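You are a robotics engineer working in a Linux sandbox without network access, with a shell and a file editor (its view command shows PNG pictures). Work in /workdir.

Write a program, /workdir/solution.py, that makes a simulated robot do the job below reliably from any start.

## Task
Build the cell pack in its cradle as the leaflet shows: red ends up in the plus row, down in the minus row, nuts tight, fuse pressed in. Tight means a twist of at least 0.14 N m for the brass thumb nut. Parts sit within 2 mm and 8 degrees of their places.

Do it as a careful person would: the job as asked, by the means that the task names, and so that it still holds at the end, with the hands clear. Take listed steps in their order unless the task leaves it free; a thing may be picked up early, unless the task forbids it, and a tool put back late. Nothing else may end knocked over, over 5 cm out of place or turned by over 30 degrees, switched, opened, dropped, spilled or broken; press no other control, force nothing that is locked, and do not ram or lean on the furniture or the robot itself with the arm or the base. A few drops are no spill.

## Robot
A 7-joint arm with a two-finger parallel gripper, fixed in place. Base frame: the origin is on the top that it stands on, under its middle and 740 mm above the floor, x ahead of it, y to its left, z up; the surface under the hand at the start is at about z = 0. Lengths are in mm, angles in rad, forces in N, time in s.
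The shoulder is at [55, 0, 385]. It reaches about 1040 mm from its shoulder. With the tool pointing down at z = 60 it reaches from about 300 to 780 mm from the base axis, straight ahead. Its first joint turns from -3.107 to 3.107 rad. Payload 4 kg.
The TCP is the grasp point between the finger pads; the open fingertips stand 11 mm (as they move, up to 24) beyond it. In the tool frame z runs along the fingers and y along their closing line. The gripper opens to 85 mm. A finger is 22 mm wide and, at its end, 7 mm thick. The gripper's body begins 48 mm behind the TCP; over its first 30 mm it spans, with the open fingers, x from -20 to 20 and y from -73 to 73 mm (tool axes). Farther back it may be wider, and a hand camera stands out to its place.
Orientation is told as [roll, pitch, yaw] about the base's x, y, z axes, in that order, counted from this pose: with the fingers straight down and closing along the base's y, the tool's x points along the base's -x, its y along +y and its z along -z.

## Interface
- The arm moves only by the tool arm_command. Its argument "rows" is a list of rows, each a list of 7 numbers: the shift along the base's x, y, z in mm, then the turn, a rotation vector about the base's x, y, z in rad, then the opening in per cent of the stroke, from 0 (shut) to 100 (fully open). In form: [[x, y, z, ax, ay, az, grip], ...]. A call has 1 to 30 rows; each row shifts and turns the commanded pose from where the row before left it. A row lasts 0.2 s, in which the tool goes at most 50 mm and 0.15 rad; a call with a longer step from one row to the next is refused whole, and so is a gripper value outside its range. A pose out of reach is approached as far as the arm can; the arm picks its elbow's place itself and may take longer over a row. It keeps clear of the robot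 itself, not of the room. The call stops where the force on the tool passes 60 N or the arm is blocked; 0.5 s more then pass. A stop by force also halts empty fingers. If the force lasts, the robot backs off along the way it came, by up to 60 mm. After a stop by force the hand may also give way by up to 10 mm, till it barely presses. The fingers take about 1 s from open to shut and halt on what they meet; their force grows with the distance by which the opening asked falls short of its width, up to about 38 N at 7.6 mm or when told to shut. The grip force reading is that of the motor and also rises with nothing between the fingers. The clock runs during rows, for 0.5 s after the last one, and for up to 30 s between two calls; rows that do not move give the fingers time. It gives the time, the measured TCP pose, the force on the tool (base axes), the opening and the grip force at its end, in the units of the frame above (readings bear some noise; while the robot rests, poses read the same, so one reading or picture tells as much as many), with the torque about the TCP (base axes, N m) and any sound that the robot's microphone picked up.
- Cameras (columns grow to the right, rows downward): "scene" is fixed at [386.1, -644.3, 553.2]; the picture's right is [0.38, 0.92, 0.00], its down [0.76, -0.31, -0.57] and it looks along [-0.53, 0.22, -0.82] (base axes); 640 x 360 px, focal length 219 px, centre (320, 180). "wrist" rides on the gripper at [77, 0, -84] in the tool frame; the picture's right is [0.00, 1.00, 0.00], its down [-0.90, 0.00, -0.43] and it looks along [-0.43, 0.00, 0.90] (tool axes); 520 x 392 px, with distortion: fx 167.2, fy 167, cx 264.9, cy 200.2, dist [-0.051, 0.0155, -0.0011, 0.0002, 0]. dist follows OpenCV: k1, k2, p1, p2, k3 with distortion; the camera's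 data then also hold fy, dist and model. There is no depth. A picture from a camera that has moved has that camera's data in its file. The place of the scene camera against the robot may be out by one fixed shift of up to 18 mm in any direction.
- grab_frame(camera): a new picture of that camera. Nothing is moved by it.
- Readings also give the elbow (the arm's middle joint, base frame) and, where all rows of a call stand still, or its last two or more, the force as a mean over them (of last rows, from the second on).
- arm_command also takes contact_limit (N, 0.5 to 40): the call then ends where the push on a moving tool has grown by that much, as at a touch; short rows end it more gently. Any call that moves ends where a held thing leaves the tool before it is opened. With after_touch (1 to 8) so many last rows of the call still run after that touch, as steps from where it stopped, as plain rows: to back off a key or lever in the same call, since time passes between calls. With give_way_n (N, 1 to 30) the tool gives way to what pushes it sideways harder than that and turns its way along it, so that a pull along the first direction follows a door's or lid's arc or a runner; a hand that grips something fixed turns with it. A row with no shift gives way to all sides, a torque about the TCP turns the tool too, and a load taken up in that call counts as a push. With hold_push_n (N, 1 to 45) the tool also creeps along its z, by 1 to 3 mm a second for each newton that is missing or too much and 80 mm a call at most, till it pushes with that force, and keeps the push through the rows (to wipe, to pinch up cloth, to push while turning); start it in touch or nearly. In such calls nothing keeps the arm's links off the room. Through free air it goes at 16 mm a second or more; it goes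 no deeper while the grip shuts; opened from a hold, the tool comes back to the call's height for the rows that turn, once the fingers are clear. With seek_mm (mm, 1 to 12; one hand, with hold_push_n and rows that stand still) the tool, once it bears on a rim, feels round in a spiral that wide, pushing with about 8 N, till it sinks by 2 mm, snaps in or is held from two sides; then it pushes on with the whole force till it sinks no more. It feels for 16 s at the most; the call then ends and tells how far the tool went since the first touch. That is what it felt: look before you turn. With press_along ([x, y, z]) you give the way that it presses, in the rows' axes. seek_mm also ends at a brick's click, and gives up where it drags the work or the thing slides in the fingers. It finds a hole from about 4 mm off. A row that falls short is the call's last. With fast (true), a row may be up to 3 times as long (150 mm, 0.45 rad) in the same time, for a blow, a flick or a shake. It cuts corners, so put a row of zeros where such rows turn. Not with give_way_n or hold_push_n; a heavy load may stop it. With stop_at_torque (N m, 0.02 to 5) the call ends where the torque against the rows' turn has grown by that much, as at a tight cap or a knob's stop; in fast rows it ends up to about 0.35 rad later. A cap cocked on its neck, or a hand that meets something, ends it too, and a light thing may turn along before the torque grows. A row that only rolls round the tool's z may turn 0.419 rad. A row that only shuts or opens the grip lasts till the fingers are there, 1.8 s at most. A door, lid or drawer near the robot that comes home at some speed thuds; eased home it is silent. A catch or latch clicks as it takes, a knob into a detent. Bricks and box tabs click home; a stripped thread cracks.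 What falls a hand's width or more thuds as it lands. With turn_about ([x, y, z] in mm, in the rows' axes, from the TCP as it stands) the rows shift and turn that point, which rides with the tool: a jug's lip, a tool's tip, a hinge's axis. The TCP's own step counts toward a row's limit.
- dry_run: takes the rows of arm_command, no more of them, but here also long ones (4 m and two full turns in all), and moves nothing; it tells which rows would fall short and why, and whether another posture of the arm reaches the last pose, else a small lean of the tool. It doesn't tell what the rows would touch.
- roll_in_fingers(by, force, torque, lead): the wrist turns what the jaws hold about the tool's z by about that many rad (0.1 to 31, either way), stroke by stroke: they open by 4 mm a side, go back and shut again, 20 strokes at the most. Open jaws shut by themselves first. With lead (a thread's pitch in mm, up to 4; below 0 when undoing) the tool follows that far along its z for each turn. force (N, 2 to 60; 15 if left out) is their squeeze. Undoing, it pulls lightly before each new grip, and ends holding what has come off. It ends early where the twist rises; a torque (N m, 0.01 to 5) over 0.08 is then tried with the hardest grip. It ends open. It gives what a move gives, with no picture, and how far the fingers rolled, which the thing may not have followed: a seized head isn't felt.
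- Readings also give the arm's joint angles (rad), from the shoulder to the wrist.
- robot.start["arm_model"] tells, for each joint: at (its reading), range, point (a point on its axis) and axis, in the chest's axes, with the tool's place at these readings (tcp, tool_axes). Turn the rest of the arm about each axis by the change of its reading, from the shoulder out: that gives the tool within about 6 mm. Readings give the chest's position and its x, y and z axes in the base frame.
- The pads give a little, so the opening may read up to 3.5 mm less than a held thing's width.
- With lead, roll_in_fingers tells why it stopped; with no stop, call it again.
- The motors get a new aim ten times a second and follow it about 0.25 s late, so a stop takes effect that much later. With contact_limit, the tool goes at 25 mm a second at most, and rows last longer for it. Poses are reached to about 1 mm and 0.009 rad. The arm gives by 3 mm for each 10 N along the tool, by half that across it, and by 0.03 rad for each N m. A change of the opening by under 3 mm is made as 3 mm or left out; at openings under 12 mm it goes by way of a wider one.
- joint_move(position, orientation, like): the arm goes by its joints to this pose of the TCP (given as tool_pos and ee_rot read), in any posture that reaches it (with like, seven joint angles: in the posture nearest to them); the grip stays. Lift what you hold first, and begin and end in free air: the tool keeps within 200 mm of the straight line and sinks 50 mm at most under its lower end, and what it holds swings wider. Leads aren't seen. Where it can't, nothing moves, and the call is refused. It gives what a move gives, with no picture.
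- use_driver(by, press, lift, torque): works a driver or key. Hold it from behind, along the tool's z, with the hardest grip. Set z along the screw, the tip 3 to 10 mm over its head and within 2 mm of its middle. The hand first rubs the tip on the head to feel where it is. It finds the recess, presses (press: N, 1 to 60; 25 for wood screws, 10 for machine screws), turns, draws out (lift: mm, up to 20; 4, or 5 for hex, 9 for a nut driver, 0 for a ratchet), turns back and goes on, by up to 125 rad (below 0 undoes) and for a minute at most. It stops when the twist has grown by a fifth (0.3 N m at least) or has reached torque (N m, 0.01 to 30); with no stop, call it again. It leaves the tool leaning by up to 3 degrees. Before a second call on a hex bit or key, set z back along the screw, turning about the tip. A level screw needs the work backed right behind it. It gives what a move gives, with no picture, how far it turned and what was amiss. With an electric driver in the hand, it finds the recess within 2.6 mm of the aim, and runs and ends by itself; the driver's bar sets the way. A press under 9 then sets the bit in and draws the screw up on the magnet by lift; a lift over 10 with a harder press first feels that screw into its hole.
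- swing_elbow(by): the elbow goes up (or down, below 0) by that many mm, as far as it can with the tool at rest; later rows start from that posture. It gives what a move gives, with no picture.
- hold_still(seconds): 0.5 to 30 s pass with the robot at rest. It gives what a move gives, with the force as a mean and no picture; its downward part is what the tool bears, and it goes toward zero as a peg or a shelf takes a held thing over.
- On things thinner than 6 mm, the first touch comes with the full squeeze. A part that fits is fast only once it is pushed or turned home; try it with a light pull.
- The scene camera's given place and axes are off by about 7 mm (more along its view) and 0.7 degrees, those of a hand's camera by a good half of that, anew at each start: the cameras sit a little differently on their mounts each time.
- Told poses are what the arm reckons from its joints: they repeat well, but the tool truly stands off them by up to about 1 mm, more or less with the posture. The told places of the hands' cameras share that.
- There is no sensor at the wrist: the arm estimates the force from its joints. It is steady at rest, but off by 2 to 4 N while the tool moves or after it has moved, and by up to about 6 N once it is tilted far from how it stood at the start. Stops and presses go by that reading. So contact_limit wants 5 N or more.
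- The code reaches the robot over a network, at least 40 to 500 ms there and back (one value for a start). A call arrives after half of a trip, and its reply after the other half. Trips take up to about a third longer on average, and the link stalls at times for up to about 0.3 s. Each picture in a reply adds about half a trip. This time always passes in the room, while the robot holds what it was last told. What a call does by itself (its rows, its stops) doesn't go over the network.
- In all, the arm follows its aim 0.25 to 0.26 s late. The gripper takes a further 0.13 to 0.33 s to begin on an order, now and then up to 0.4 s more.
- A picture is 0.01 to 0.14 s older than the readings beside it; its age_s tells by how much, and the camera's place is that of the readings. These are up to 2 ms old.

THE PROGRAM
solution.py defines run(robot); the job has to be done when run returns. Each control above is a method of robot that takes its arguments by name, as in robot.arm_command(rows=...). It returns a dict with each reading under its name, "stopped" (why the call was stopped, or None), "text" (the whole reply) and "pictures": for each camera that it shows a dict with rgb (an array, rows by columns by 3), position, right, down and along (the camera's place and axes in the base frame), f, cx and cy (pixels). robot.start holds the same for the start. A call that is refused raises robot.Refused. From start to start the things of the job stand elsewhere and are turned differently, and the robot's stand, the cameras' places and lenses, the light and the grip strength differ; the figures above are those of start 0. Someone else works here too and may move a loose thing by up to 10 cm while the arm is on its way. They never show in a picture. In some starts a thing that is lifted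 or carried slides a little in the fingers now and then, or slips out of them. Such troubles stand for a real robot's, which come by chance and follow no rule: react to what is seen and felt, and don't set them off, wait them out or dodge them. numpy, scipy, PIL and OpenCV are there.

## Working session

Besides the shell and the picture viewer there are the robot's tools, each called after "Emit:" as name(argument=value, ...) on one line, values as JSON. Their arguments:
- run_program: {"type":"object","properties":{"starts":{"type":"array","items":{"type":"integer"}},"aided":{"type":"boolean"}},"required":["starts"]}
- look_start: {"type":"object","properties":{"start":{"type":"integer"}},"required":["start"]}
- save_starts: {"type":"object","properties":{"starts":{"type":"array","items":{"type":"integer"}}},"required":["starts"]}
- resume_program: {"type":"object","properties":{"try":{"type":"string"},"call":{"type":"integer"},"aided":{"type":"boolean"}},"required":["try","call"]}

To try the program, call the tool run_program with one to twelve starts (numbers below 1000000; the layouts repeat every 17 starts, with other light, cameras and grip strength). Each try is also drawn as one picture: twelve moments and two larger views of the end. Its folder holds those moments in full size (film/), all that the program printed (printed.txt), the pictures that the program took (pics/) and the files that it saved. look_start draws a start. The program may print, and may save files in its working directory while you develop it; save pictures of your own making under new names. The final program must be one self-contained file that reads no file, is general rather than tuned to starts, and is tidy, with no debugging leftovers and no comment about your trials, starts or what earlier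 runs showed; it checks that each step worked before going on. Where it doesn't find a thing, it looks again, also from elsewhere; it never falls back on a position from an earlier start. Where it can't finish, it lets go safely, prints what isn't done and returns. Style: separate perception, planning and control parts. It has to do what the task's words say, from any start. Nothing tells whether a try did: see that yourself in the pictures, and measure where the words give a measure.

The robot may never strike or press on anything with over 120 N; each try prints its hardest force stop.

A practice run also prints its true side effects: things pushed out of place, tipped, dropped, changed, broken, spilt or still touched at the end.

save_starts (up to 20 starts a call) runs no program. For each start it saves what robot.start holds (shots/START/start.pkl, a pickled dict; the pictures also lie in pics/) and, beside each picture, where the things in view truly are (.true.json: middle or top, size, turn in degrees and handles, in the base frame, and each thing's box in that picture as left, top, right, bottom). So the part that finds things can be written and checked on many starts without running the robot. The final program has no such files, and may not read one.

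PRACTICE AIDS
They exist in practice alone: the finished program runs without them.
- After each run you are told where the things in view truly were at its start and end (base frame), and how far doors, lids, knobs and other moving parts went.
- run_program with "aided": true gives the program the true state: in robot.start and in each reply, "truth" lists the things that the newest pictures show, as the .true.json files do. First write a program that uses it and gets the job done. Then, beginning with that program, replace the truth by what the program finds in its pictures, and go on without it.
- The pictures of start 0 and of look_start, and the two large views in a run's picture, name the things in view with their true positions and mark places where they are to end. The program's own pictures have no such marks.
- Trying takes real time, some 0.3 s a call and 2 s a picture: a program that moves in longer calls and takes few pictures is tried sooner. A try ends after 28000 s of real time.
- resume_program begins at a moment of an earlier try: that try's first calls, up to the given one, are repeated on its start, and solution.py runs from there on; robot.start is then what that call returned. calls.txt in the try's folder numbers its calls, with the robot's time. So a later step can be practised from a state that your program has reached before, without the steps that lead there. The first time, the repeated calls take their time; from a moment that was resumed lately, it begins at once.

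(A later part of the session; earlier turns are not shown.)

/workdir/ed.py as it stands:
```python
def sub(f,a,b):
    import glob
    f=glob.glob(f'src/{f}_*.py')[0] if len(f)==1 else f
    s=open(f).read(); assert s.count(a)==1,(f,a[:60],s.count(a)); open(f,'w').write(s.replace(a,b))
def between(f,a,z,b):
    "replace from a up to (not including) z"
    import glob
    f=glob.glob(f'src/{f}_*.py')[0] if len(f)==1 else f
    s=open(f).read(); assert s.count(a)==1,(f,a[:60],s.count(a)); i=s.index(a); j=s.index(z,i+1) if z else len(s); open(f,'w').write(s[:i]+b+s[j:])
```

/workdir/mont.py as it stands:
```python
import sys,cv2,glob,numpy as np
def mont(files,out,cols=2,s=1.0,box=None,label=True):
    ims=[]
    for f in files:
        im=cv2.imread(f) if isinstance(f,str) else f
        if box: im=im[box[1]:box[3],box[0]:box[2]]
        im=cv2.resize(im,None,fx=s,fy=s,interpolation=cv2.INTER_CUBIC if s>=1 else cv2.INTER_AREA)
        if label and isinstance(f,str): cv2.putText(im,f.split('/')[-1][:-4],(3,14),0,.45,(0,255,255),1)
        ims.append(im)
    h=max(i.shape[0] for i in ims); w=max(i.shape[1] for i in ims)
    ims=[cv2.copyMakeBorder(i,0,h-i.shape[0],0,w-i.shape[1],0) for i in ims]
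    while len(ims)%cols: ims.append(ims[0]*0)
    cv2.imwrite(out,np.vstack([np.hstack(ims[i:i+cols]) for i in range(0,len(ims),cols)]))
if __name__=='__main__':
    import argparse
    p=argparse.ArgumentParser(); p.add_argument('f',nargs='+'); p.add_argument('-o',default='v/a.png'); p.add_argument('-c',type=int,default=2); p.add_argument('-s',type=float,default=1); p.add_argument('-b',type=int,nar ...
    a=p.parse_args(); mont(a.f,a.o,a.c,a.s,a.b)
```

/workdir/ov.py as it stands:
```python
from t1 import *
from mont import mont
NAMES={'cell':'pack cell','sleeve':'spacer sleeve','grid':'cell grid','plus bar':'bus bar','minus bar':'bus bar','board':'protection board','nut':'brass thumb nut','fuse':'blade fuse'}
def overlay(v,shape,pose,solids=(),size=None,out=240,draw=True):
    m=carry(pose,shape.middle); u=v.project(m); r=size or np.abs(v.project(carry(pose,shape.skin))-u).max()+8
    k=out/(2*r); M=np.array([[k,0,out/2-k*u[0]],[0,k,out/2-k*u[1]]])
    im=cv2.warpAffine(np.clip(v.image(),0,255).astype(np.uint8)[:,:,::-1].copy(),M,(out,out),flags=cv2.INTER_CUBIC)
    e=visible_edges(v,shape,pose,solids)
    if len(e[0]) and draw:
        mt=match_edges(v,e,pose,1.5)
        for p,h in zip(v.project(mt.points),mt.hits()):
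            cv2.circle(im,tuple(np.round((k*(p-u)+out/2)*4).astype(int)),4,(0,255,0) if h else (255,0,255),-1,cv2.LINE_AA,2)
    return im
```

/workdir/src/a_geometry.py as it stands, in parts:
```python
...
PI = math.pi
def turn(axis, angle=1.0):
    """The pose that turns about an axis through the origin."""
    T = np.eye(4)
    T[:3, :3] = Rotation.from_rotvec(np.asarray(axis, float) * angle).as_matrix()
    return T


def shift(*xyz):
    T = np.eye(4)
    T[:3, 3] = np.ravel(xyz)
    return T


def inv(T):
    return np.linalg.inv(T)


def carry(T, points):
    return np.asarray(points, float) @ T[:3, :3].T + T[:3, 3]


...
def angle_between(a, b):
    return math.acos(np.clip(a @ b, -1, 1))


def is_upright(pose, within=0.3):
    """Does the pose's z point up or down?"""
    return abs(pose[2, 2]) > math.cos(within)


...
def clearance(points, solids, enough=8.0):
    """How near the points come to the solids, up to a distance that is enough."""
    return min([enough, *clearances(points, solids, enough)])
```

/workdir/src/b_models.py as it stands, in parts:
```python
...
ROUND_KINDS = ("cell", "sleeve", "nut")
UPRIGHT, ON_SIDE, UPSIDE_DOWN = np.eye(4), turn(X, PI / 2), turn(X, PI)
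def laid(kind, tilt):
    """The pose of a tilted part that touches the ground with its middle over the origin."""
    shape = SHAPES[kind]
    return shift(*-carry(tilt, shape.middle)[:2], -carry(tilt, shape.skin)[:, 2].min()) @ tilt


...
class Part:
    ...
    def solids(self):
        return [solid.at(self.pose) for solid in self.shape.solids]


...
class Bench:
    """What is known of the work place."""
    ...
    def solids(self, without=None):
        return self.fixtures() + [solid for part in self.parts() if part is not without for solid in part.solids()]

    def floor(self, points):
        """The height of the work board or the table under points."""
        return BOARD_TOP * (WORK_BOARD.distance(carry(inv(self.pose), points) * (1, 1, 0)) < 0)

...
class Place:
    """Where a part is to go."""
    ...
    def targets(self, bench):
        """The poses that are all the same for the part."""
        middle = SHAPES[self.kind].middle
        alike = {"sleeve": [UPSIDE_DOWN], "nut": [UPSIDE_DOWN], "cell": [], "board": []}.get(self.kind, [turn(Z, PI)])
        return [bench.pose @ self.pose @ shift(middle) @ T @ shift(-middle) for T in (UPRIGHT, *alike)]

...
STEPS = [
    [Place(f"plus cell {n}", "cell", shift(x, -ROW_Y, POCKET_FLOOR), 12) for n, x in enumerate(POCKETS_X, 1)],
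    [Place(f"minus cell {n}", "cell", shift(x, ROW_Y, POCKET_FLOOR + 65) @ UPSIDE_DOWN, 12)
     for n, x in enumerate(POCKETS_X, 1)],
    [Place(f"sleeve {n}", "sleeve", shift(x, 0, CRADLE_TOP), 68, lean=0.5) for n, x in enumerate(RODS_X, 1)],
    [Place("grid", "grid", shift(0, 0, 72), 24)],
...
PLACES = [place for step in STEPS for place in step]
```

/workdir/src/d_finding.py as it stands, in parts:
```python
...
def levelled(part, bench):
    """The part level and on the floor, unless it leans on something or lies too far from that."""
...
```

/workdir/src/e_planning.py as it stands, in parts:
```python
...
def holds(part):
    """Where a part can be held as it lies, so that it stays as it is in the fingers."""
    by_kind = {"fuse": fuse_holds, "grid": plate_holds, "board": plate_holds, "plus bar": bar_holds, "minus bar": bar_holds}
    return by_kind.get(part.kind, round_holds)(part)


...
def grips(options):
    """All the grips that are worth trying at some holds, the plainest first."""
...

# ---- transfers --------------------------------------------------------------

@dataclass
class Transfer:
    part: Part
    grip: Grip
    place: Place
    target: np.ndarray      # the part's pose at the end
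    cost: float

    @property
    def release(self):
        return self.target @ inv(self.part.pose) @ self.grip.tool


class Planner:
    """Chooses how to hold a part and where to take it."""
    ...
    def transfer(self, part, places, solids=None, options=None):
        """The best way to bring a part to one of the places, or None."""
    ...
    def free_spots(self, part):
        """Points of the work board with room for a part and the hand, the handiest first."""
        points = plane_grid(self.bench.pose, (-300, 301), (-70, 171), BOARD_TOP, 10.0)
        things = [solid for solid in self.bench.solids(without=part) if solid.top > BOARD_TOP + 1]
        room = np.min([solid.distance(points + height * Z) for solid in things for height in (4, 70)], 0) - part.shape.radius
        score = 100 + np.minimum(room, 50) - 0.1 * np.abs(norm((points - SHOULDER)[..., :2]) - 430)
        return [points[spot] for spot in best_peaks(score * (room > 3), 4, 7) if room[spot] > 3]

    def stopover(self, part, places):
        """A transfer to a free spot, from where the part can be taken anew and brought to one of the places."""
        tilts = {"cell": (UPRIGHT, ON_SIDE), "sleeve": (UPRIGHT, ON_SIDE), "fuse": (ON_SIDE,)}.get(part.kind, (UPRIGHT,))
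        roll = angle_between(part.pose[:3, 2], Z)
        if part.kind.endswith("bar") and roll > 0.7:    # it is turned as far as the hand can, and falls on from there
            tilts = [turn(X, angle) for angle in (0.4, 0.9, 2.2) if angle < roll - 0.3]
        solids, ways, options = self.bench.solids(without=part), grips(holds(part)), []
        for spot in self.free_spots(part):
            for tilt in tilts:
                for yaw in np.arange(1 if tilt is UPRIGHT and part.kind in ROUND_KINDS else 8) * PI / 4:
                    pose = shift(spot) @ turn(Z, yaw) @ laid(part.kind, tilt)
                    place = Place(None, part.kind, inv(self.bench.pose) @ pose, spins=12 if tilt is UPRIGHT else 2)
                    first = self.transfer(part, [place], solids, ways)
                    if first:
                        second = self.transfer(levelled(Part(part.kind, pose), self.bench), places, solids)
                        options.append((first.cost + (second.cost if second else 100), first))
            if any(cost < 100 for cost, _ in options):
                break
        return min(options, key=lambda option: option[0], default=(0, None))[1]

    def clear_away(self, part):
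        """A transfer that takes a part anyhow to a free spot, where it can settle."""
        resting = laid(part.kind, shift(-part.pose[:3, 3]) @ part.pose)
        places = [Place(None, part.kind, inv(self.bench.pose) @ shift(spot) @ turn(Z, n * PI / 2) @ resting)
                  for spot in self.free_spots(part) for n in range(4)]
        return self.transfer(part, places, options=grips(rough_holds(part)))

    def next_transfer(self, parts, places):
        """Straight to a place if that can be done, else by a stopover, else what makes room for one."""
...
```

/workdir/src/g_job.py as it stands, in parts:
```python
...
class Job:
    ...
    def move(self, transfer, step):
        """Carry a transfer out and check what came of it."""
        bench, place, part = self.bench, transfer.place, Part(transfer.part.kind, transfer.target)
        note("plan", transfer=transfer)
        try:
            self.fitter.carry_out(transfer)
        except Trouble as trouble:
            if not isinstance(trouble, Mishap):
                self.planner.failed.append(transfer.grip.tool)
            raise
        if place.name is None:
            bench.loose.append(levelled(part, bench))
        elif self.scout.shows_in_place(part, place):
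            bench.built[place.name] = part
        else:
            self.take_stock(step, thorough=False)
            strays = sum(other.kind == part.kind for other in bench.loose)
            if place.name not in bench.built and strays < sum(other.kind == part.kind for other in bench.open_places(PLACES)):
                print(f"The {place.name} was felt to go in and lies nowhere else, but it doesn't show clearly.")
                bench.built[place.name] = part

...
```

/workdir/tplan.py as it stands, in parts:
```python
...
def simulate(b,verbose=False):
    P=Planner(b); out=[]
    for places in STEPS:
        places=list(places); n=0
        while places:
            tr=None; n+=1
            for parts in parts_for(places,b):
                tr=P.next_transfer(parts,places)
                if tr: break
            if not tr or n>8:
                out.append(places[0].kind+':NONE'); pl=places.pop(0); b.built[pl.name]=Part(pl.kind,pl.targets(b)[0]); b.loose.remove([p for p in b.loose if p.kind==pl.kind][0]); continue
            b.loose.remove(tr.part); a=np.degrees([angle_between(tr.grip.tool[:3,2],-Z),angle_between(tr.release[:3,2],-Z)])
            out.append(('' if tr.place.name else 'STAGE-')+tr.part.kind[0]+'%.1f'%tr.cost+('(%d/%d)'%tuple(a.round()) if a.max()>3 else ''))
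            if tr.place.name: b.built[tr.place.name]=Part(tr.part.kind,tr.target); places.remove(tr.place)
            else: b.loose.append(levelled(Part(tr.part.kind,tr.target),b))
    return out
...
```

```bash
cd /workdir && python - <<'EOF'
from ed import *
sub('e','for angle in (0.4, 0.9, 2.2) if angle < roll - 0.3]','for angle in (0.4, 0.9, 2.35) if angle < roll - 0.2]')
sub('e','''                    pose = shift(spot) @ turn(Z, yaw) @ laid(part.kind, tilt)
''','''                    falls = 0.1 < abs(tilt[2, 2]) < 0.9
                    pose = shift(spot + 4 * falls * Z) @ turn(Z, yaw) @ laid(part.kind, tilt)
''')
EOF
cat > todd.py <<'EOF'
from ov import *
import pickle
from multiprocessing import Pool
def desc(tr):
    if not tr: return 'NONE'
    a=np.degrees([angle_between(tr.grip.tool[:3,2],-Z),angle_between(tr.release[:3,2],-Z)])
    return '%s%.0f(%d/%d)%s'%('go' if tr.place.name else 'clear' if tr.grip.hold.slack>9 else 'stop',tr.cost,*a.round(),'' if tr.place.name else '>%d'%np.degrees(angle_between(tr.target[:3,2],Z)))
CASES=[('plus bar',UPSIDE_DOWN),('plus bar',ON_SIDE),('nut',ON_SIDE),('fuse',UPRIGHT),('fuse',UPSIDE_DOWN),('fuse',turn(Y,PI/2)),('fuse',ON_SIDE),('cell',ON_SIDE),('sleeve',ON_SIDE),('cell',UPSIDE_DOWN)]
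def one(c):
    kind,tilt=c; out=[]; rng=np.random.default_rng(1); t=time.time()
    for n in range(6):
        b=Bench([shift(380,255,0),shift(255,-430,0)@turn(Z,-PI/2)][n%2])
        for pl in PLACES:
            if pl.kind==kind: break
            b.built[pl.name]=Part(pl.kind,pl.targets(b)[0])
        while 1:
            xy=rng.uniform((-300,-130),(300,180)); s=carry(b.pose,(*xy,0)); s[2]=b.floor(s[None])[0]
            p=Part(kind,shift(s)@turn(Z,rng.uniform(0,7))@laid(kind,tilt))
            if clearance(p.skin+.5*Z,b.solids())>0.3: break
        b.loose=[p]; step=[s for s in STEPS if s[0].kind==kind][0]
        out.append(desc(Planner(b).next_transfer([p],step)))
    return '%s %s: %s %.0fs'%(kind,tilt[:3,2].round().tolist(),' '.join(out),time.time()-t)
if __name__=='__main__':
    with Pool(2) as P:
        for r in P.imap(one,CASES): print(r,flush=True)
EOF
OMP_NUM_THREADS=1 timeout 570 python todd.py
```

```text
plus bar [0.0, -0.0, -1.0]: stop4(0/45)>134 stop6(16/48)>134 stop4(0/45)>134 stop4(0/45)>134 stop4(0/45)>134 clear4(25/25)>180 89s
plus bar [0.0, -1.0, 0.0]: stop3(8/30)>51 stop3(8/30)>51 stop3(8/30)>51 stop3(0/38)>51 stop6(16/54)>51 stop2(8/30)>51 42s
nut [0.0, -1.0, 0.0]: clear1(0/0)>89 clear2(8/8)>89 clear1(0/0)>89 clear1(0/0)>89 clear2(0/0)>89 clear3(16/16)>89 57s
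fuse [0.0, 0.0, 1.0]: go2(0/0) go3(10/10) go3(0/0) go2(0/0) go3(0/0) go4(20/20) 5s
fuse [0.0, -0.0, -1.0]: clear1(0/0)>179 clear2(8/8)>180 clear1(0/0)>179 clear1(0/0)>180 clear1(0/0)>180 clear3(16/16)>180 44s
fuse [1.0, 0.0, 0.0]: clear1(0/0)>89 clear2(8/8)>89 clear1(0/0)>89 clear1(0/0)>89 clear1(0/0)>89 clear3(16/16)>89 45s
fuse [0.0, -1.0, 0.0]: go8(40/50) go7(50/40) go7(50/40) go10(40/50) go9(0/90) go8(50/40) 14s
cell [0.0, -1.0, 0.0]: go6(30/60) go11(10/80) go6(30/60) go7(20/70) go7(30/60) stop3(0/0)>89 14s
sleeve [0.0, -1.0, 0.0]: stop6(30/60)>0 stop6(40/50)>180 stop6(30/60)>0 stop6(40/50)>180 stop6(20/70)>0 stop4(0/0)>89 82s
cell [0.0, -0.0, -1.0]: stop8(16/74)>89 stop8(16/74)>89 stop8(16/74)>89 stop8(16/74)>89 stop8(16/74)>89 stop9(16/74)>89 203s
```

```bash
cd /workdir && python - <<'EOF'
from ed import *
between('e','    def stopover(self','    def clear_away','''    def stopover(self, part, places):
        """A transfer to a free spot, from where the part can be taken anew and brought to one of the places."""
        solids, ways, options = self.bench.solids(without=part), grips(holds(part)), []
        for spot, (tilt, rest) in itertools.product(self.free_spots(part), STOPOVERS[part.kind.split()[-1]]):
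            standing = part.kind in ROUND_KINDS and is_upright(tilt)
            for yaw in np.arange(1 if standing else 8) * PI / 4:
                frame = shift(spot) @ turn(Z, yaw)
                pose = frame @ shift(4 * (tilt is not rest) * Z) @ laid(part.kind, tilt)
                place = Place(None, part.kind, inv(self.bench.pose) @ pose, spins=12 if standing else 2)
                first = self.transfer(part, [place], solids, ways)
                if first:
                    first.outcome = frame @ laid(part.kind, rest)
                    second = self.transfer(Part(part.kind, first.outcome), places, solids)
                    options.append((first.cost + (second.cost if second else 100), first))
            if any(cost < 100 for cost, _ in options):
                break
        return min(options, key=lambda option: option[0], default=(0, None))[1]

''')
sub('e','''    target: np.ndarray      # the part's pose at the end
    cost: float
''','''    target: np.ndarray          # the part's pose as it is let go
    cost: float
    outcome: np.ndarray = None  # the pose to which it should fall from there
''')
sub('e','''# ---- transfers --------------------------------------------------------------

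''','''# ---- transfers --------------------------------------------------------------

# How a part may be put down between two grips, and how it then comes to lie.
STOPOVERS = {
    "cell": [(UPRIGHT, UPRIGHT), (UPSIDE_DOWN, UPSIDE_DOWN), (ON_SIDE, ON_SIDE)],
    "sleeve": [(UPRIGHT, UPRIGHT), (ON_SIDE, ON_SIDE)],
    "grid": [(UPRIGHT, UPRIGHT)],
    "bar": [(turn(X, 0.4), UPRIGHT), (turn(X, 0.9), UPRIGHT), (turn(X, 2.35), ON_SIDE)],
    "board": [(UPRIGHT, UPRIGHT)],
    "nut": [(UPRIGHT, UPRIGHT), (turn(X, 0.5), UPRIGHT)],
    "fuse": [(tilt, ON_SIDE) for tilt in (ON_SIDE, turn(X, 0.8), turn(X, 2.35), turn(Y, 0.7) @ ON_SIDE)],
}


''')
sub('g','''            bench.loose.append(levelled(part, bench))''','''            bench.loose.append(part if transfer.outcome is None else Part(part.kind, transfer.outcome))''')
sub('tplan.py','levelled(Part(tr.part.kind,tr.target),b)','Part(tr.part.kind,tr.target if tr.outcome is None else tr.outcome)')
EOF
sed -i 's/for n in range(6)/for n in range(4)/' todd.py; OMP_NUM_THREADS=1 timeout 570 python todd.py
```

```text
plus bar [0.0, -0.0, -1.0]: stop4(0/45)>134 stop6(16/48)>134 stop4(0/45)>134 stop4(0/45)>134 54s
plus bar [0.0, -1.0, 0.0]: stop5(8/59)>22 stop5(25/42)>22 stop5(8/59)>22 stop6(8/59)>22 20s
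nut [0.0, -1.0, 0.0]: stop4(40/21)>28 stop4(50/11)>28 stop4(40/21)>28 stop5(10/51)>151 56s
fuse [0.0, 0.0, 1.0]: go2(0/0) go3(10/10) go3(0/0) go2(0/0) 3s
fuse [0.0, -0.0, -1.0]: stop4(40/5)>134 stop4(20/25)>134 stop3(40/5)>134 stop4(0/45)>134 75s
fuse [1.0, 0.0, 0.0]: stop4(20/30)>90 stop6(10/51)>90 stop4(0/50)>90 stop4(0/50)>90 83s
fuse [0.0, -1.0, 0.0]: go8(40/50) go7(50/40) go7(50/40) go10(40/50) 9s
cell [0.0, -1.0, 0.0]: go6(30/60) go11(10/80) go6(30/60) go7(20/70) 4s
sleeve [0.0, -1.0, 0.0]: stop6(30/60)>0 stop6(40/50)>180 stop6(30/60)>0 stop6(40/50)>180 17s
cell [0.0, -0.0, -1.0]: stop8(16/74)>89 stop8(16/74)>89 stop8(16/74)>89 stop8(16/74)>89 186s
```

```bash
cd /workdir && ls && wc -l src/*.py && cat dev.sh build.sh
```

```text
build.sh
crop.py
dev.sh
ds.py
dv.py
ed.py
exp1.py
lib0.py
m1.py
m2.py
meas.py
mont.py
ov.py
par.pkl
par2.pkl
pics
res.py
runs
rv.py
shots
solution.py
src
src_v1
start0
t1.py
t10.py
t2.py
t3.py
t4.py
t5.py
t6.py
t7.py
t8.py
t9.py
tdbg.py
tf.py
todd.py
tplan.py
v
x1.py
x2.py
  196 src/a_geometry.py
  368 src/b_models.py
  301 src/c_perception.py
  205 src/d_finding.py
  412 src/e_planning.py
  353 src/f_control.py
   93 src/g_job.py
   99 src/y_dev.py
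 2027 total
cat src/[a-y]_*.py > solution.py
cat src/[a-x]_*.py > solution.py
```

```bash
cd /workdir && cat src/a_geometry.py src/b_models.py
```

```text
"""Build the cell pack in its cradle in the order of the leaflet.

The file has five parts: geometry, the models of the things, perception,
planning and control. The job at its end ties them together.
Lengths are in mm, angles in rad and forces in N; poses are 4 x 4 matrices.
"""
import contextlib
import itertools
import math
import re
from collections import Counter
from dataclasses import dataclass, field
from functools import cached_property, lru_cache

import cv2
import numpy as np
from scipy.spatial.transform import Rotation

# =============================================================================
# Geometry
# =============================================================================

X, Y, Z = np.eye(3)
PI = math.pi


def turn(axis, angle=1.0):
    """The pose that turns about an axis through the origin."""
    T = np.eye(4)
    T[:3, :3] = Rotation.from_rotvec(np.asarray(axis, float) * angle).as_matrix()
    return T


def shift(*xyz):
    T = np.eye(4)
    T[:3, 3] = np.ravel(xyz)
    return T


def inv(T):
    return np.linalg.inv(T)


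def carry(T, points):
    return np.asarray(points, float) @ T[:3, :3].T + T[:3, 3]


def norm(v):
    return np.linalg.norm(v, axis=-1)


def unit(v):
    return v / np.maximum(norm(v), 1e-9)[..., None]


def dot(a, b):
    return (a * b).sum(-1)


def ramp(value, low, high):
    return np.clip((value - low) / (high - low), 0, 1)


def wrap(angle):
    return (angle + PI) % (2 * PI) - PI


def heading(v):
    return math.atan2(v[1], v[0])


def rotation_between(A, B):
    """The rotation vector, in base axes, that turns pose A into pose B."""
    return Rotation.from_matrix(B[:3, :3] @ A[:3, :3].T).as_rotvec()


def angle_between(a, b):
    return math.acos(np.clip(a @ b, -1, 1))


def is_upright(pose, within=0.3):
    """Does the pose's z point up or down?"""
    return abs(pose[2, 2]) > math.cos(within)


def moved(T, offset, rotation=(0, 0, 0), about=None):
    """Pose T turned about a point and then shifted, both in base axes."""
    about = T[:3, 3] if about is None else about
    return shift(about + offset) @ turn(rotation) @ shift(-about) @ T


def swing(a, b):
    """The shortest rotation vector that takes direction a to direction b."""
    return unit(np.cross(a, b)) * angle_between(a, b)


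def frame_at(point, up, across):
    """A pose whose y points across and whose z is as near to `up` as can be."""
    frame = shift(point)
    frame[:3, 2] = unit(up - dot(up, across) * across)
    frame[:3, 1] = across
    frame[:3, 0] = np.cross(across, frame[:3, 2])
    return frame


def ring(count):
    angles = (np.arange(count) + 0.5) * 2 * PI / count
    return np.stack([np.cos(angles), np.sin(angles), 0 * angles], 1)


@dataclass
class Solid:
    """A box, or a cylinder along z, centred on its pose."""
    pose: np.ndarray
    half: np.ndarray
    round: bool = False
    colour: str = None

    def at(self, T):
        return Solid(T @ self.pose, self.half, self.round, self.colour)

    @cached_property
    def top(self):
        return self.pose[2, 3] + np.abs(self.pose[2, :3]) @ self.half

    def local(self, points):
        return (points - self.pose[:3, 3]) @ self.pose[:3, :3]

    def distance(self, points):
        """Signed distance of points from the surface."""
        p = np.abs(self.local(points))
        if self.round:
            over = np.stack([np.hypot(p[..., 0], p[..., 1]), p[..., 2]], -1) - self.half[1:]
        else:
            over = p - self.half
        return norm(np.maximum(over, 0)) + np.minimum(over.max(-1), 0)

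    def hides(self, eye, points, skin=0.4):
        """Which of the points lie behind or in the solid, seen from the eye."""
        half = np.maximum(self.half - skin, 0.05)
        start = self.local(eye)
        ray = self.local(points) - start
        ray[np.abs(ray) < 1e-9] = 1e-9
        a, b = (-half - start) / ray, (half - start) / ray
        enter, leave = np.minimum(a, b).max(1), np.maximum(a, b).min(1)
        if self.round:
            square = dot(ray[:, :2], ray[:, :2])
            middle = -(ray[:, :2] @ start[:2]) / square
            chord = middle ** 2 - (start[:2] @ start[:2] - half[0] ** 2) / square
            reach = np.sqrt(np.maximum(chord, 0))
            enter, leave = np.maximum(enter, middle - reach), np.minimum(leave, middle + reach)
        return np.maximum(enter, 0) < np.minimum(leave, 1)

    def surface(self, spacing):
        """Points on the surface, corners included, and their normals."""
        steps = [np.linspace(-h, h, max(2, math.ceil(2 * h / spacing) + 1)) for h in self.half]
        points, normals = [], []
        if self.round:
            around = ring(max(12, math.ceil(2 * PI * self.half[0] / spacing)))
            for z in steps[2]:
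                points.append(around * self.half[0] + z * Z)
                normals.append(around)
            for side, share in itertools.product((-1, 1), (0.5, 0.85)):
                points.append(around * self.half[0] * share + side * self.half[2] * Z)
                normals.append(np.tile(side * Z, (len(around), 1)))
        else:
            for axis, side in itertools.product(range(3), (-1, 1)):
                spans = [[side * self.half[axis]] if k == axis else steps[k] for k in range(3)]
                points.append(np.array(list(itertools.product(*spans))))
                normals.append(np.tile(side * np.eye(3)[axis], (len(points[-1]), 1)))
        return carry(self.pose, np.vstack(points)), np.vstack(normals) @ self.pose[:3, :3].T


def box(length, width, z0, z1, at=(0, 0), yaw=0.0, colour=None):
    return Solid(shift(*at, (z0 + z1) / 2) @ turn(Z, yaw),
                 np.array([length, width, z1 - z0]) / 2, False, colour)


def cylinder(radius, z0, z1, at=(0, 0), colour=None):
    return Solid(shift(*at, (z0 + z1) / 2), np.array([radius, radius, (z1 - z0) / 2]), True, colour)


def clearances(points, solids, enough):
    """How near the points come to each of the solids that may be nearer than a distance."""
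    low, high = points.min(0), points.max(0)
    middle, radius = (low + high) / 2, norm(high - low) / 2
    for solid in solids:
        if solid.top > low[2] - enough and solid.distance(middle) < radius + enough:
            yield solid.distance(points).min()


def clearance(points, solids, enough=8.0):
    """How near the points come to the solids, up to a distance that is enough."""
    return min([enough, *clearances(points, solids, enough)])


# =============================================================================
# Models of the things
# =============================================================================
# The bench frame lies on the table under the middle of the cradle: x runs along
# the rows of cells and y points from the plus row to the minus row and the
# leaflet. A part's frame lies in the middle of its underside as it is built in.

BOARD_TOP, CRADLE_TOP, ROD_TOP, POCKET_FLOOR = 10.0, 28.0, 96.0, 16.0
POCKETS_X, ROW_Y, RODS_X = (-34.5, -11.5, 11.5, 34.5), 15.0, (-58.0, 58.0)
FUSE_WIDTH, FUSE_THICKNESS, FUSE_HEIGHT, BLADE = 19.0, 5.2, 18.5, 6.5
NUT_PITCH = 0.8
SEARCH_X, SEARCH_Y, CABLES_X = (-400, 520), (-380, 235), -355

# How an edge shows: the outline against what lies behind, the same for the
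# edges of a top face only, or a painted border.
OUTLINE, TOP_OUTLINE, PAINTED = range(3)

# Mixes of red, green and blue that are higher inside a thing than around it.
# "any" takes a step of any colour.
CONTRASTS = {
    "red": (0.6, -1.0, 0.4), "teal": (-1.0, 0.5, 0.5), "green": (-0.5, 1.0, -0.5),
    "blue": (-0.5, -0.5, 1.0), "yellow": (0.5, 0.5, -1.0), "copper": (1.0, 0.0, -1.0),
    "white": (0.33, 0.33, 0.33), "any": (0.0, 0.0, 0.0),
}


class Shape:
    """The solids of a thing, and the edges by which it is found in a picture."""

    def __init__(self, *solids):
        self.solids = list(solids)
        self.holes = []
        self.mantles = []
        self.marks = []
        self.points, self.face, self.out, self.contrast = (np.zeros((0, 3)) for _ in range(4))
        self.mode = np.zeros(0, int)
        samples = [solid.surface(4.0) for solid in solids]
        self.skin = np.vstack([points for points, _ in samples])
        self.middle = (self.skin.min(0) + self.skin.max(0)) / 2
        self.radius = norm(self.skin - self.middle).max()

    def add(self, points, face, out, contrast, mode):
        """Edge points between a face with normal `face` and one with normal `out`."""
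        points = np.asarray(points, float)
        self.points = np.vstack([self.points, points])
        self.face = np.vstack([self.face, np.broadcast_to(face, points.shape)])
        self.out = np.vstack([self.out, np.broadcast_to(out, points.shape)])
        self.contrast = np.vstack([self.contrast, np.tile(CONTRASTS[contrast], (len(points), 1))])
        self.mode = np.append(self.mode, [mode] * len(points))

    def circle(self, centre, radius, contrast, mode, hole=False, face=Z):
        around = ring(int(np.clip(radius * 3, 12, 28)))
        self.add(around * radius + centre, face, -around if hole else around, contrast, mode)

    def line(self, start, end, face, out, contrast, mode):
        count = int(np.clip(norm(np.subtract(end, start)) / 1.5, 1, 24))
        self.add(np.linspace(start, end, count + 2)[1:-1], face, out, contrast, mode)

    def rectangle(self, centre, length, width, contrast, mode, face=Z, corner=0.8):
        half = np.array([length, width, 0]) / 2
        for (along, across), side in itertools.product(((X, Y), (Y, X)), (-1, 1)):
            middle, span = centre + side * across * half, along * (half - corner)
            self.line(middle - span, middle + span, face, side * across, contrast, mode)

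    def cross(self, centre, length, width, contrast):
        for (along, across), end, side in itertools.product(((X, Y), (Y, X)), (-1, 1), (-1, 1)):
            base = centre + side * across * width / 2
            self.line(base + end * along * (width / 2 + 0.3), base + end * along * length / 2,
                      Z, side * across, contrast, PAINTED)
            self.add([centre + end * along * length / 2 + side * across * 0.5], Z, end * along, contrast, PAINTED)

    def outline(self, solid, contrast, ends=(-1, 1), corner=0.8):
        """The silhouette of one of the solids."""
        centre, half = solid.pose[:3, 3], solid.half
        for end in ends:
            if solid.round:
                self.circle(centre + end * half * Z, half[0], contrast, OUTLINE, face=end * Z)
            else:
                self.rectangle(centre + end * half * Z, *(2 * half[:2]), contrast, OUTLINE, end * Z, corner)
        if solid.round:
            self.mantles.append((solid, contrast))
        elif half[2] > 2:
            for i, j in itertools.product((-1, 1), (-1, 1)):
                self.line(centre + half * (i, j, -0.9), centre + half * (i, j, 0.9), i * X, j * Y, contrast, OUTLINE)

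    def hole(self, centre, radius, contrast):
        self.holes.append((np.asarray(centre, float), radius))
        self.circle(centre, radius, contrast, TOP_OUTLINE, hole=True)

    @cached_property
    def colours(self):
        """For each colour, points of the surface that have it and their normals."""
        patches = [(colour, np.array(points), np.tile(Z, (len(points), 1))) for colour, points in self.marks]
        for solid in self.solids:
            if solid.colour:
                points, normals = solid.surface(2.5 if self.radius < 40 else 4.0)
                keep = np.ones(len(points), bool)
                for centre, radius in self.holes:
                    keep &= norm(points - centre) > radius + 0.7
                patches.append((solid.colour, points[keep], normals[keep]))
        return patches

    def edges_seen_from(self, eye):
        """Points, tangents, outward directions and contrasts of the edges that show."""
        sight = unit(eye - self.points)
        face, side = dot(sight, self.face), dot(sight, self.out)
        shows = np.choose(self.mode, [face * side < 0, (face > 0.1) & (side < 0.03), face > 0.2])
        outward = self.out + self.face * (self.mode == OUTLINE)[:, None]
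        edges = [[a[shows] for a in (self.points, np.cross(self.face, self.out), outward, self.contrast)]]
        for solid, contrast in self.mantles:
            offset = (eye - solid.pose[:3, 3]) * (1, 1, 0)
            radius, height = solid.half[1:]
            if norm(offset) < 1.5 * radius:
                continue
            heights = np.linspace(-height, height, int(height / 1.5) + 3)[1:-1, None]
            for side in (-1, 1):
                out = carry(turn(Z, side * math.acos(radius / norm(offset))), unit(offset))
                points = solid.pose[:3, 3] + radius * out + heights * Z
                edges.append([points] + [np.tile(v, (len(points), 1)) for v in (Z, out, CONTRASTS[contrast])])
        return [np.vstack(column) for column in zip(*edges)]


def cell_shape():
    body, cap = cylinder(9, 0, 56, colour="teal"), cylinder(9, 56, 64, colour="red")
    shape = Shape(body, cap, cylinder(4, 64, 65))
    shape.outline(body, "teal", ends=(-1,))
    shape.outline(cap, "red", ends=(1,))
    shape.add(ring(28) * 9 + 56 * Z, ring(28), Z, "teal", PAINTED)
    shape.circle(64.5 * Z, 4, "red", PAINTED, hole=True)
    shape.circle(0 * Z, 7.2, "teal", PAINTED, hole=True, face=-Z)
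    shape.holes += [(64 * Z, 5), (0 * Z, 8.2)]
    return shape


def sleeve_shape():
    shape = Shape(cylinder(6.5, 0, 44, colour="beige"))
    shape.outline(shape.solids[0], "any")
    shape.hole(44 * Z, 2.75, "white")
    shape.circle(44 * Z, 2.75, "white", PAINTED, hole=True)
    shape.circle(0 * Z, 2.75, "white", PAINTED, hole=True, face=-Z)
    shape.marks.append(("bore", ring(4) + 44 * Z))
    return shape


def grid_shape():
    shape = Shape(box(134, 56, 0, 8, colour="white"), *[cylinder(6.5, 8, 12, (x, 0)) for x in RODS_X])
    shape.rectangle(8 * Z, 134, 56, "white", TOP_OUTLINE, corner=4)
    for x, y in itertools.product(POCKETS_X, (-ROW_Y, ROW_Y)):
        shape.hole((x, y, 8), 9.4, "white")
    for x in RODS_X:
        shape.hole((x, 0, 12), 2.75, "white")
    return shape


def bar_shape(colour):
    strip, post = box(106, 12, 0, 3, colour="copper"), cylinder(5.8, 3, 15, colour=colour)
    shape = Shape(strip, post)
    shape.outline(strip, "copper", corner=2.5)
    shape.outline(post, colour)
    for x in (-49, 49):
        shape.hole((x, 0, 3), 2, "copper")
    shape.holes.append((15 * Z, 3.5))
    return shape


def board_shape():
    plate = box(134, 54, 0, 3, colour="green")
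    shape = Shape(plate, box(23, 8.4, 3, 11), *[box(10, 8, 3, 5, (x, 0)) for x in (-30, 30)])
    shape.outline(plate, "green", corner=4)
    for side, colour in ((-1, "red"), (1, "blue")):
        shape.circle((0, side * ROW_Y, 3), 10.2, colour, PAINTED)
        shape.hole((side * 58, 0, 3), 2.9, "green")
        shape.holes.append((np.array([0, side * ROW_Y, 3]), 11))
        shape.marks.append((colour, [(x, side * 18, 3) for x in (-27, -24, 24, 27)]))
        for x in (-25.55, 25.55):
            shape.rectangle(np.array([x, side * 18, 3]), 9.3, 7.3, colour, PAINTED)
    return shape


def nut_shape():
    shape = Shape(cylinder(10, 0, 10, colour="brass"))
    shape.marks.append(("bore", ring(4) * 0.7 + 10 * Z))
    shape.circle(10 * Z, 9.6, "yellow", TOP_OUTLINE)
    shape.outline(cylinder(9.7, 0, 10), "yellow", ends=(-1,))
    shape.hole(10 * Z, 2.25, "yellow")
    shape.circle(10 * Z, 2.25, "yellow", PAINTED, hole=True)
    return shape


def fuse_shape():
    body = box(FUSE_WIDTH, FUSE_THICKNESS, BLADE, FUSE_HEIGHT, colour="yellow")
    blades = [box(5, 0.8, 0, BLADE, (x, 0)) for x in (-4.6, 4.6)]
    shape = Shape(body, *blades)
    shape.outline(body, "yellow")
    return shape


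def cradle_shape():
    shape = Shape(box(136, 58, BOARD_TOP, CRADLE_TOP), *[cylinder(2.5, CRADLE_TOP, ROD_TOP, (x, 0)) for x in RODS_X])
    for x in (-57, 57):
        shape.cross(np.array([x, -19.5, CRADLE_TOP]), 15.3, 4.5, "red")
        shape.rectangle(np.array([x, 18.5, CRADLE_TOP]), 15.3, 4.5, "blue", PAINTED)
    return shape


SHAPES = {
    "cell": cell_shape(), "sleeve": sleeve_shape(), "grid": grid_shape(),
    "plus bar": bar_shape("red"), "minus bar": bar_shape("blue"),
    "board": board_shape(), "nut": nut_shape(), "fuse": fuse_shape(),
}
CRADLE = cradle_shape()
ROUND_KINDS = ("cell", "sleeve", "nut")
UPRIGHT, ON_SIDE, UPSIDE_DOWN = np.eye(4), turn(X, PI / 2), turn(X, PI)


def laid(kind, tilt):
    """The pose of a tilted part that touches the ground with its middle over the origin."""
    shape = SHAPES[kind]
    return shift(*-carry(tilt, shape.middle)[:2], -carry(tilt, shape.skin)[:, 2].min()) @ tilt


WORK_BOARD = box(700, 300, -5, BOARD_TOP, (0, 50))
LEAFLET = box(420, 6, 0, 303).at(shift(0, 223, 0) @ turn(X, -0.505))
FIXTURES = [
    box(3000, 3000, -50, 0), WORK_BOARD, LEAFLET, *CRADLE.solids,
    box(82, 76, 10, 24), box(154, 42, 10, 24),                                # clamps of the cradle
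    *[box(78, 78, 10, 26, (x, -25)) for x in (-165, 165)],                    # cell racks
    *[cylinder(2.2, 10, 22, (x, -35)) for x in (-245, 245)],                  # pegs for the sleeves
    box(26, 14, 10, 20, (265, 60)),                                           # fuse stand
    box(60, 8, 10, 17, (-190, 75), 0.087), box(60, 8, 10, 17, (-190, 130), -0.07),
    *[box(6, 40, 10, 17, (x, 0)).at(shift(*at, 0) @ turn(Z, yaw))             # rails under grid and board
      for at, yaw in (((-5, 120), 0.052), ((175, 130), -0.087)) for x in (-50, 50)],
    box(160, 220, 0, 55, (460, 175)),                                         # cloth
    box(100, 3000, 0, 1500, (610, 0)),                                        # wall
]
ROBOT_FOOT = box(240, 352, 63, 109, (16.5, 42.5))    # with the berth that the arm keeps from it
ROBOT_BASE = [ROBOT_FOOT, cylinder(50, 100, 400, (60, 0)), cylinder(30, 100, 1000, (-50, 160))]

CAMERA_IN_TOOL = shift(77, 0, -84) @ turn(Y, -0.4445)


def fingertip(gap):
    """How far the fingertips stand beyond the TCP; they swing on links."""
    return math.sqrt(57.5 ** 2 - (gap / 2 - 5.7) ** 2) - 33.0


def link(a, b, width, thickness):
    """A bar of the finger mechanism between two points (y, z) of the tool frame."""
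    a, b = np.array([0, *a]), np.array([0, *b])
    pose = shift((a + b) / 2) @ turn(X, math.atan2(a[1] - b[1], b[2] - a[2]))
    return Solid(pose, np.array([width, thickness, norm(b - a) + thickness / 2]) / 2)


@lru_cache(maxsize=None)
def hand_solids(gap):
    """The hand in the tool frame at an opening in whole mm: the two pads come first."""
    face, tip = gap / 2, fingertip(gap)
    pad = box(22, 7, tip - 38, tip, (0, face + 3.5))
    knuckle, crank = (face + 25.5, tip - 51), (55 + 7 * gap / 85, -63 - 24 * gap / 85)
    links = [link((face + 7, tip - 40), knuckle, 27, 13), link(knuckle, crank, 16, 12),
             link((face + 7.5, tip - 45), (13, -77), 39, 12)]
    other = turn(Z, PI)
    return [pad, pad.at(other), *links, *[solid.at(other) for solid in links],
            box(76, 86, -140, -63), cylinder(47, -330, -140), box(50, 30, -150, -105, (55, 0)),
            box(48, 48, -32, -0.5).at(CAMERA_IN_TOOL)]


@dataclass(eq=False)
class Part:
    kind: str
    pose: np.ndarray
    score: float = 0.0

    @property
    def shape(self):
        return SHAPES[self.kind]

    @property
    def middle(self):
        return carry(self.pose, self.shape.middle)

    @property
    def skin(self):
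        return carry(self.pose, self.shape.skin)

    def solids(self):
        return [solid.at(self.pose) for solid in self.shape.solids]


@dataclass
class Bench:
    """What is known of the work place."""
    pose: np.ndarray
    loose: list = field(default_factory=list)
    built: dict = field(default_factory=dict)

    def fixtures(self):
        return [solid.at(self.pose) for solid in FIXTURES] + ROBOT_BASE

    def parts(self):
        return [*self.loose, *self.built.values()]

    def open_places(self, places):
        return [place for place in places if place.name not in self.built]

    def solids(self, without=None):
        return self.fixtures() + [solid for part in self.parts() if part is not without for solid in part.solids()]

    def floor(self, points):
        """The height of the work board or the table under points."""
        return BOARD_TOP * (WORK_BOARD.distance(carry(inv(self.pose), points) * (1, 1, 0)) < 0)

    def roof(self, points):
        """The height of whatever is broad enough to lie on at the points: racks, cradle and pack too."""
        heights = self.floor(points)
        for solid in self.solids():
            if is_upright(solid.pose) and BOARD_TOP < solid.top < ROD_TOP and solid.half[0] > 8:
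                over = solid.distance(points * (1, 1, 0) + solid.pose[2, 3] * Z) < 5
                heights = np.maximum(heights, solid.top * over)
        return heights


@dataclass(eq=False)
class Place:
    """Where a part is to go."""
    name: str
    kind: str
    pose: np.ndarray        # in the bench frame
    entry: float = 0.0      # how far above its seat the part meets what it goes into
    spins: int = 2          # in how many ways the fingers may stand round a round part there
    lean: float = 1.7       # how far the hand may lean there

    def targets(self, bench):
        """The poses that are all the same for the part."""
        middle = SHAPES[self.kind].middle
        alike = {"sleeve": [UPSIDE_DOWN], "nut": [UPSIDE_DOWN], "cell": [], "board": []}.get(self.kind, [turn(Z, PI)])
        return [bench.pose @ self.pose @ shift(middle) @ T @ shift(-middle) for T in (UPRIGHT, *alike)]

    def holds(self, part, bench, above=2.0):
        """Does a part sit here, or no more than so far above its seat?"""
        axes = [2] if self.kind in ROUND_KINDS else [0, 2]
        for target in self.targets(bench) if part.kind == self.kind else []:
            off = part.middle - carry(target, part.shape.middle)
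            if norm(off[:2]) < 2.5 and -3 < off[2] < above and dot(part.pose.T, target.T)[axes].min() > math.cos(0.14):
                return True
        return False

    def threads(self, part, bench):
        """Is the part a nut on this place's rod?"""
        return self.kind == "nut" and self.name is not None and self.holds(part, bench, self.entry - 2)


# The steps of the leaflet.
STEPS = [
    [Place(f"plus cell {n}", "cell", shift(x, -ROW_Y, POCKET_FLOOR), 12) for n, x in enumerate(POCKETS_X, 1)],
    [Place(f"minus cell {n}", "cell", shift(x, ROW_Y, POCKET_FLOOR + 65) @ UPSIDE_DOWN, 12)
     for n, x in enumerate(POCKETS_X, 1)],
    [Place(f"sleeve {n}", "sleeve", shift(x, 0, CRADLE_TOP), 68, lean=0.5) for n, x in enumerate(RODS_X, 1)],
    [Place("grid", "grid", shift(0, 0, 72), 24)],
    [Place("plus bar", "plus bar", shift(0, -ROW_Y, 81), 4, lean=0.5)],
    [Place("minus bar", "minus bar", shift(0, ROW_Y, 81), 4, lean=0.5)],
    [Place("board", "board", shift(0, 0, 84), 12)],
    [Place(f"nut {n}", "nut", shift(x, 0, 87), 9, spins=8, lean=0.05) for n, x in enumerate(RODS_X, 1)],
    [Place("fuse", "fuse", shift(0, 0, 95 - BLADE), BLADE + 1.5)],
]
PLACES = [place for step in STEPS for place in step]
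```

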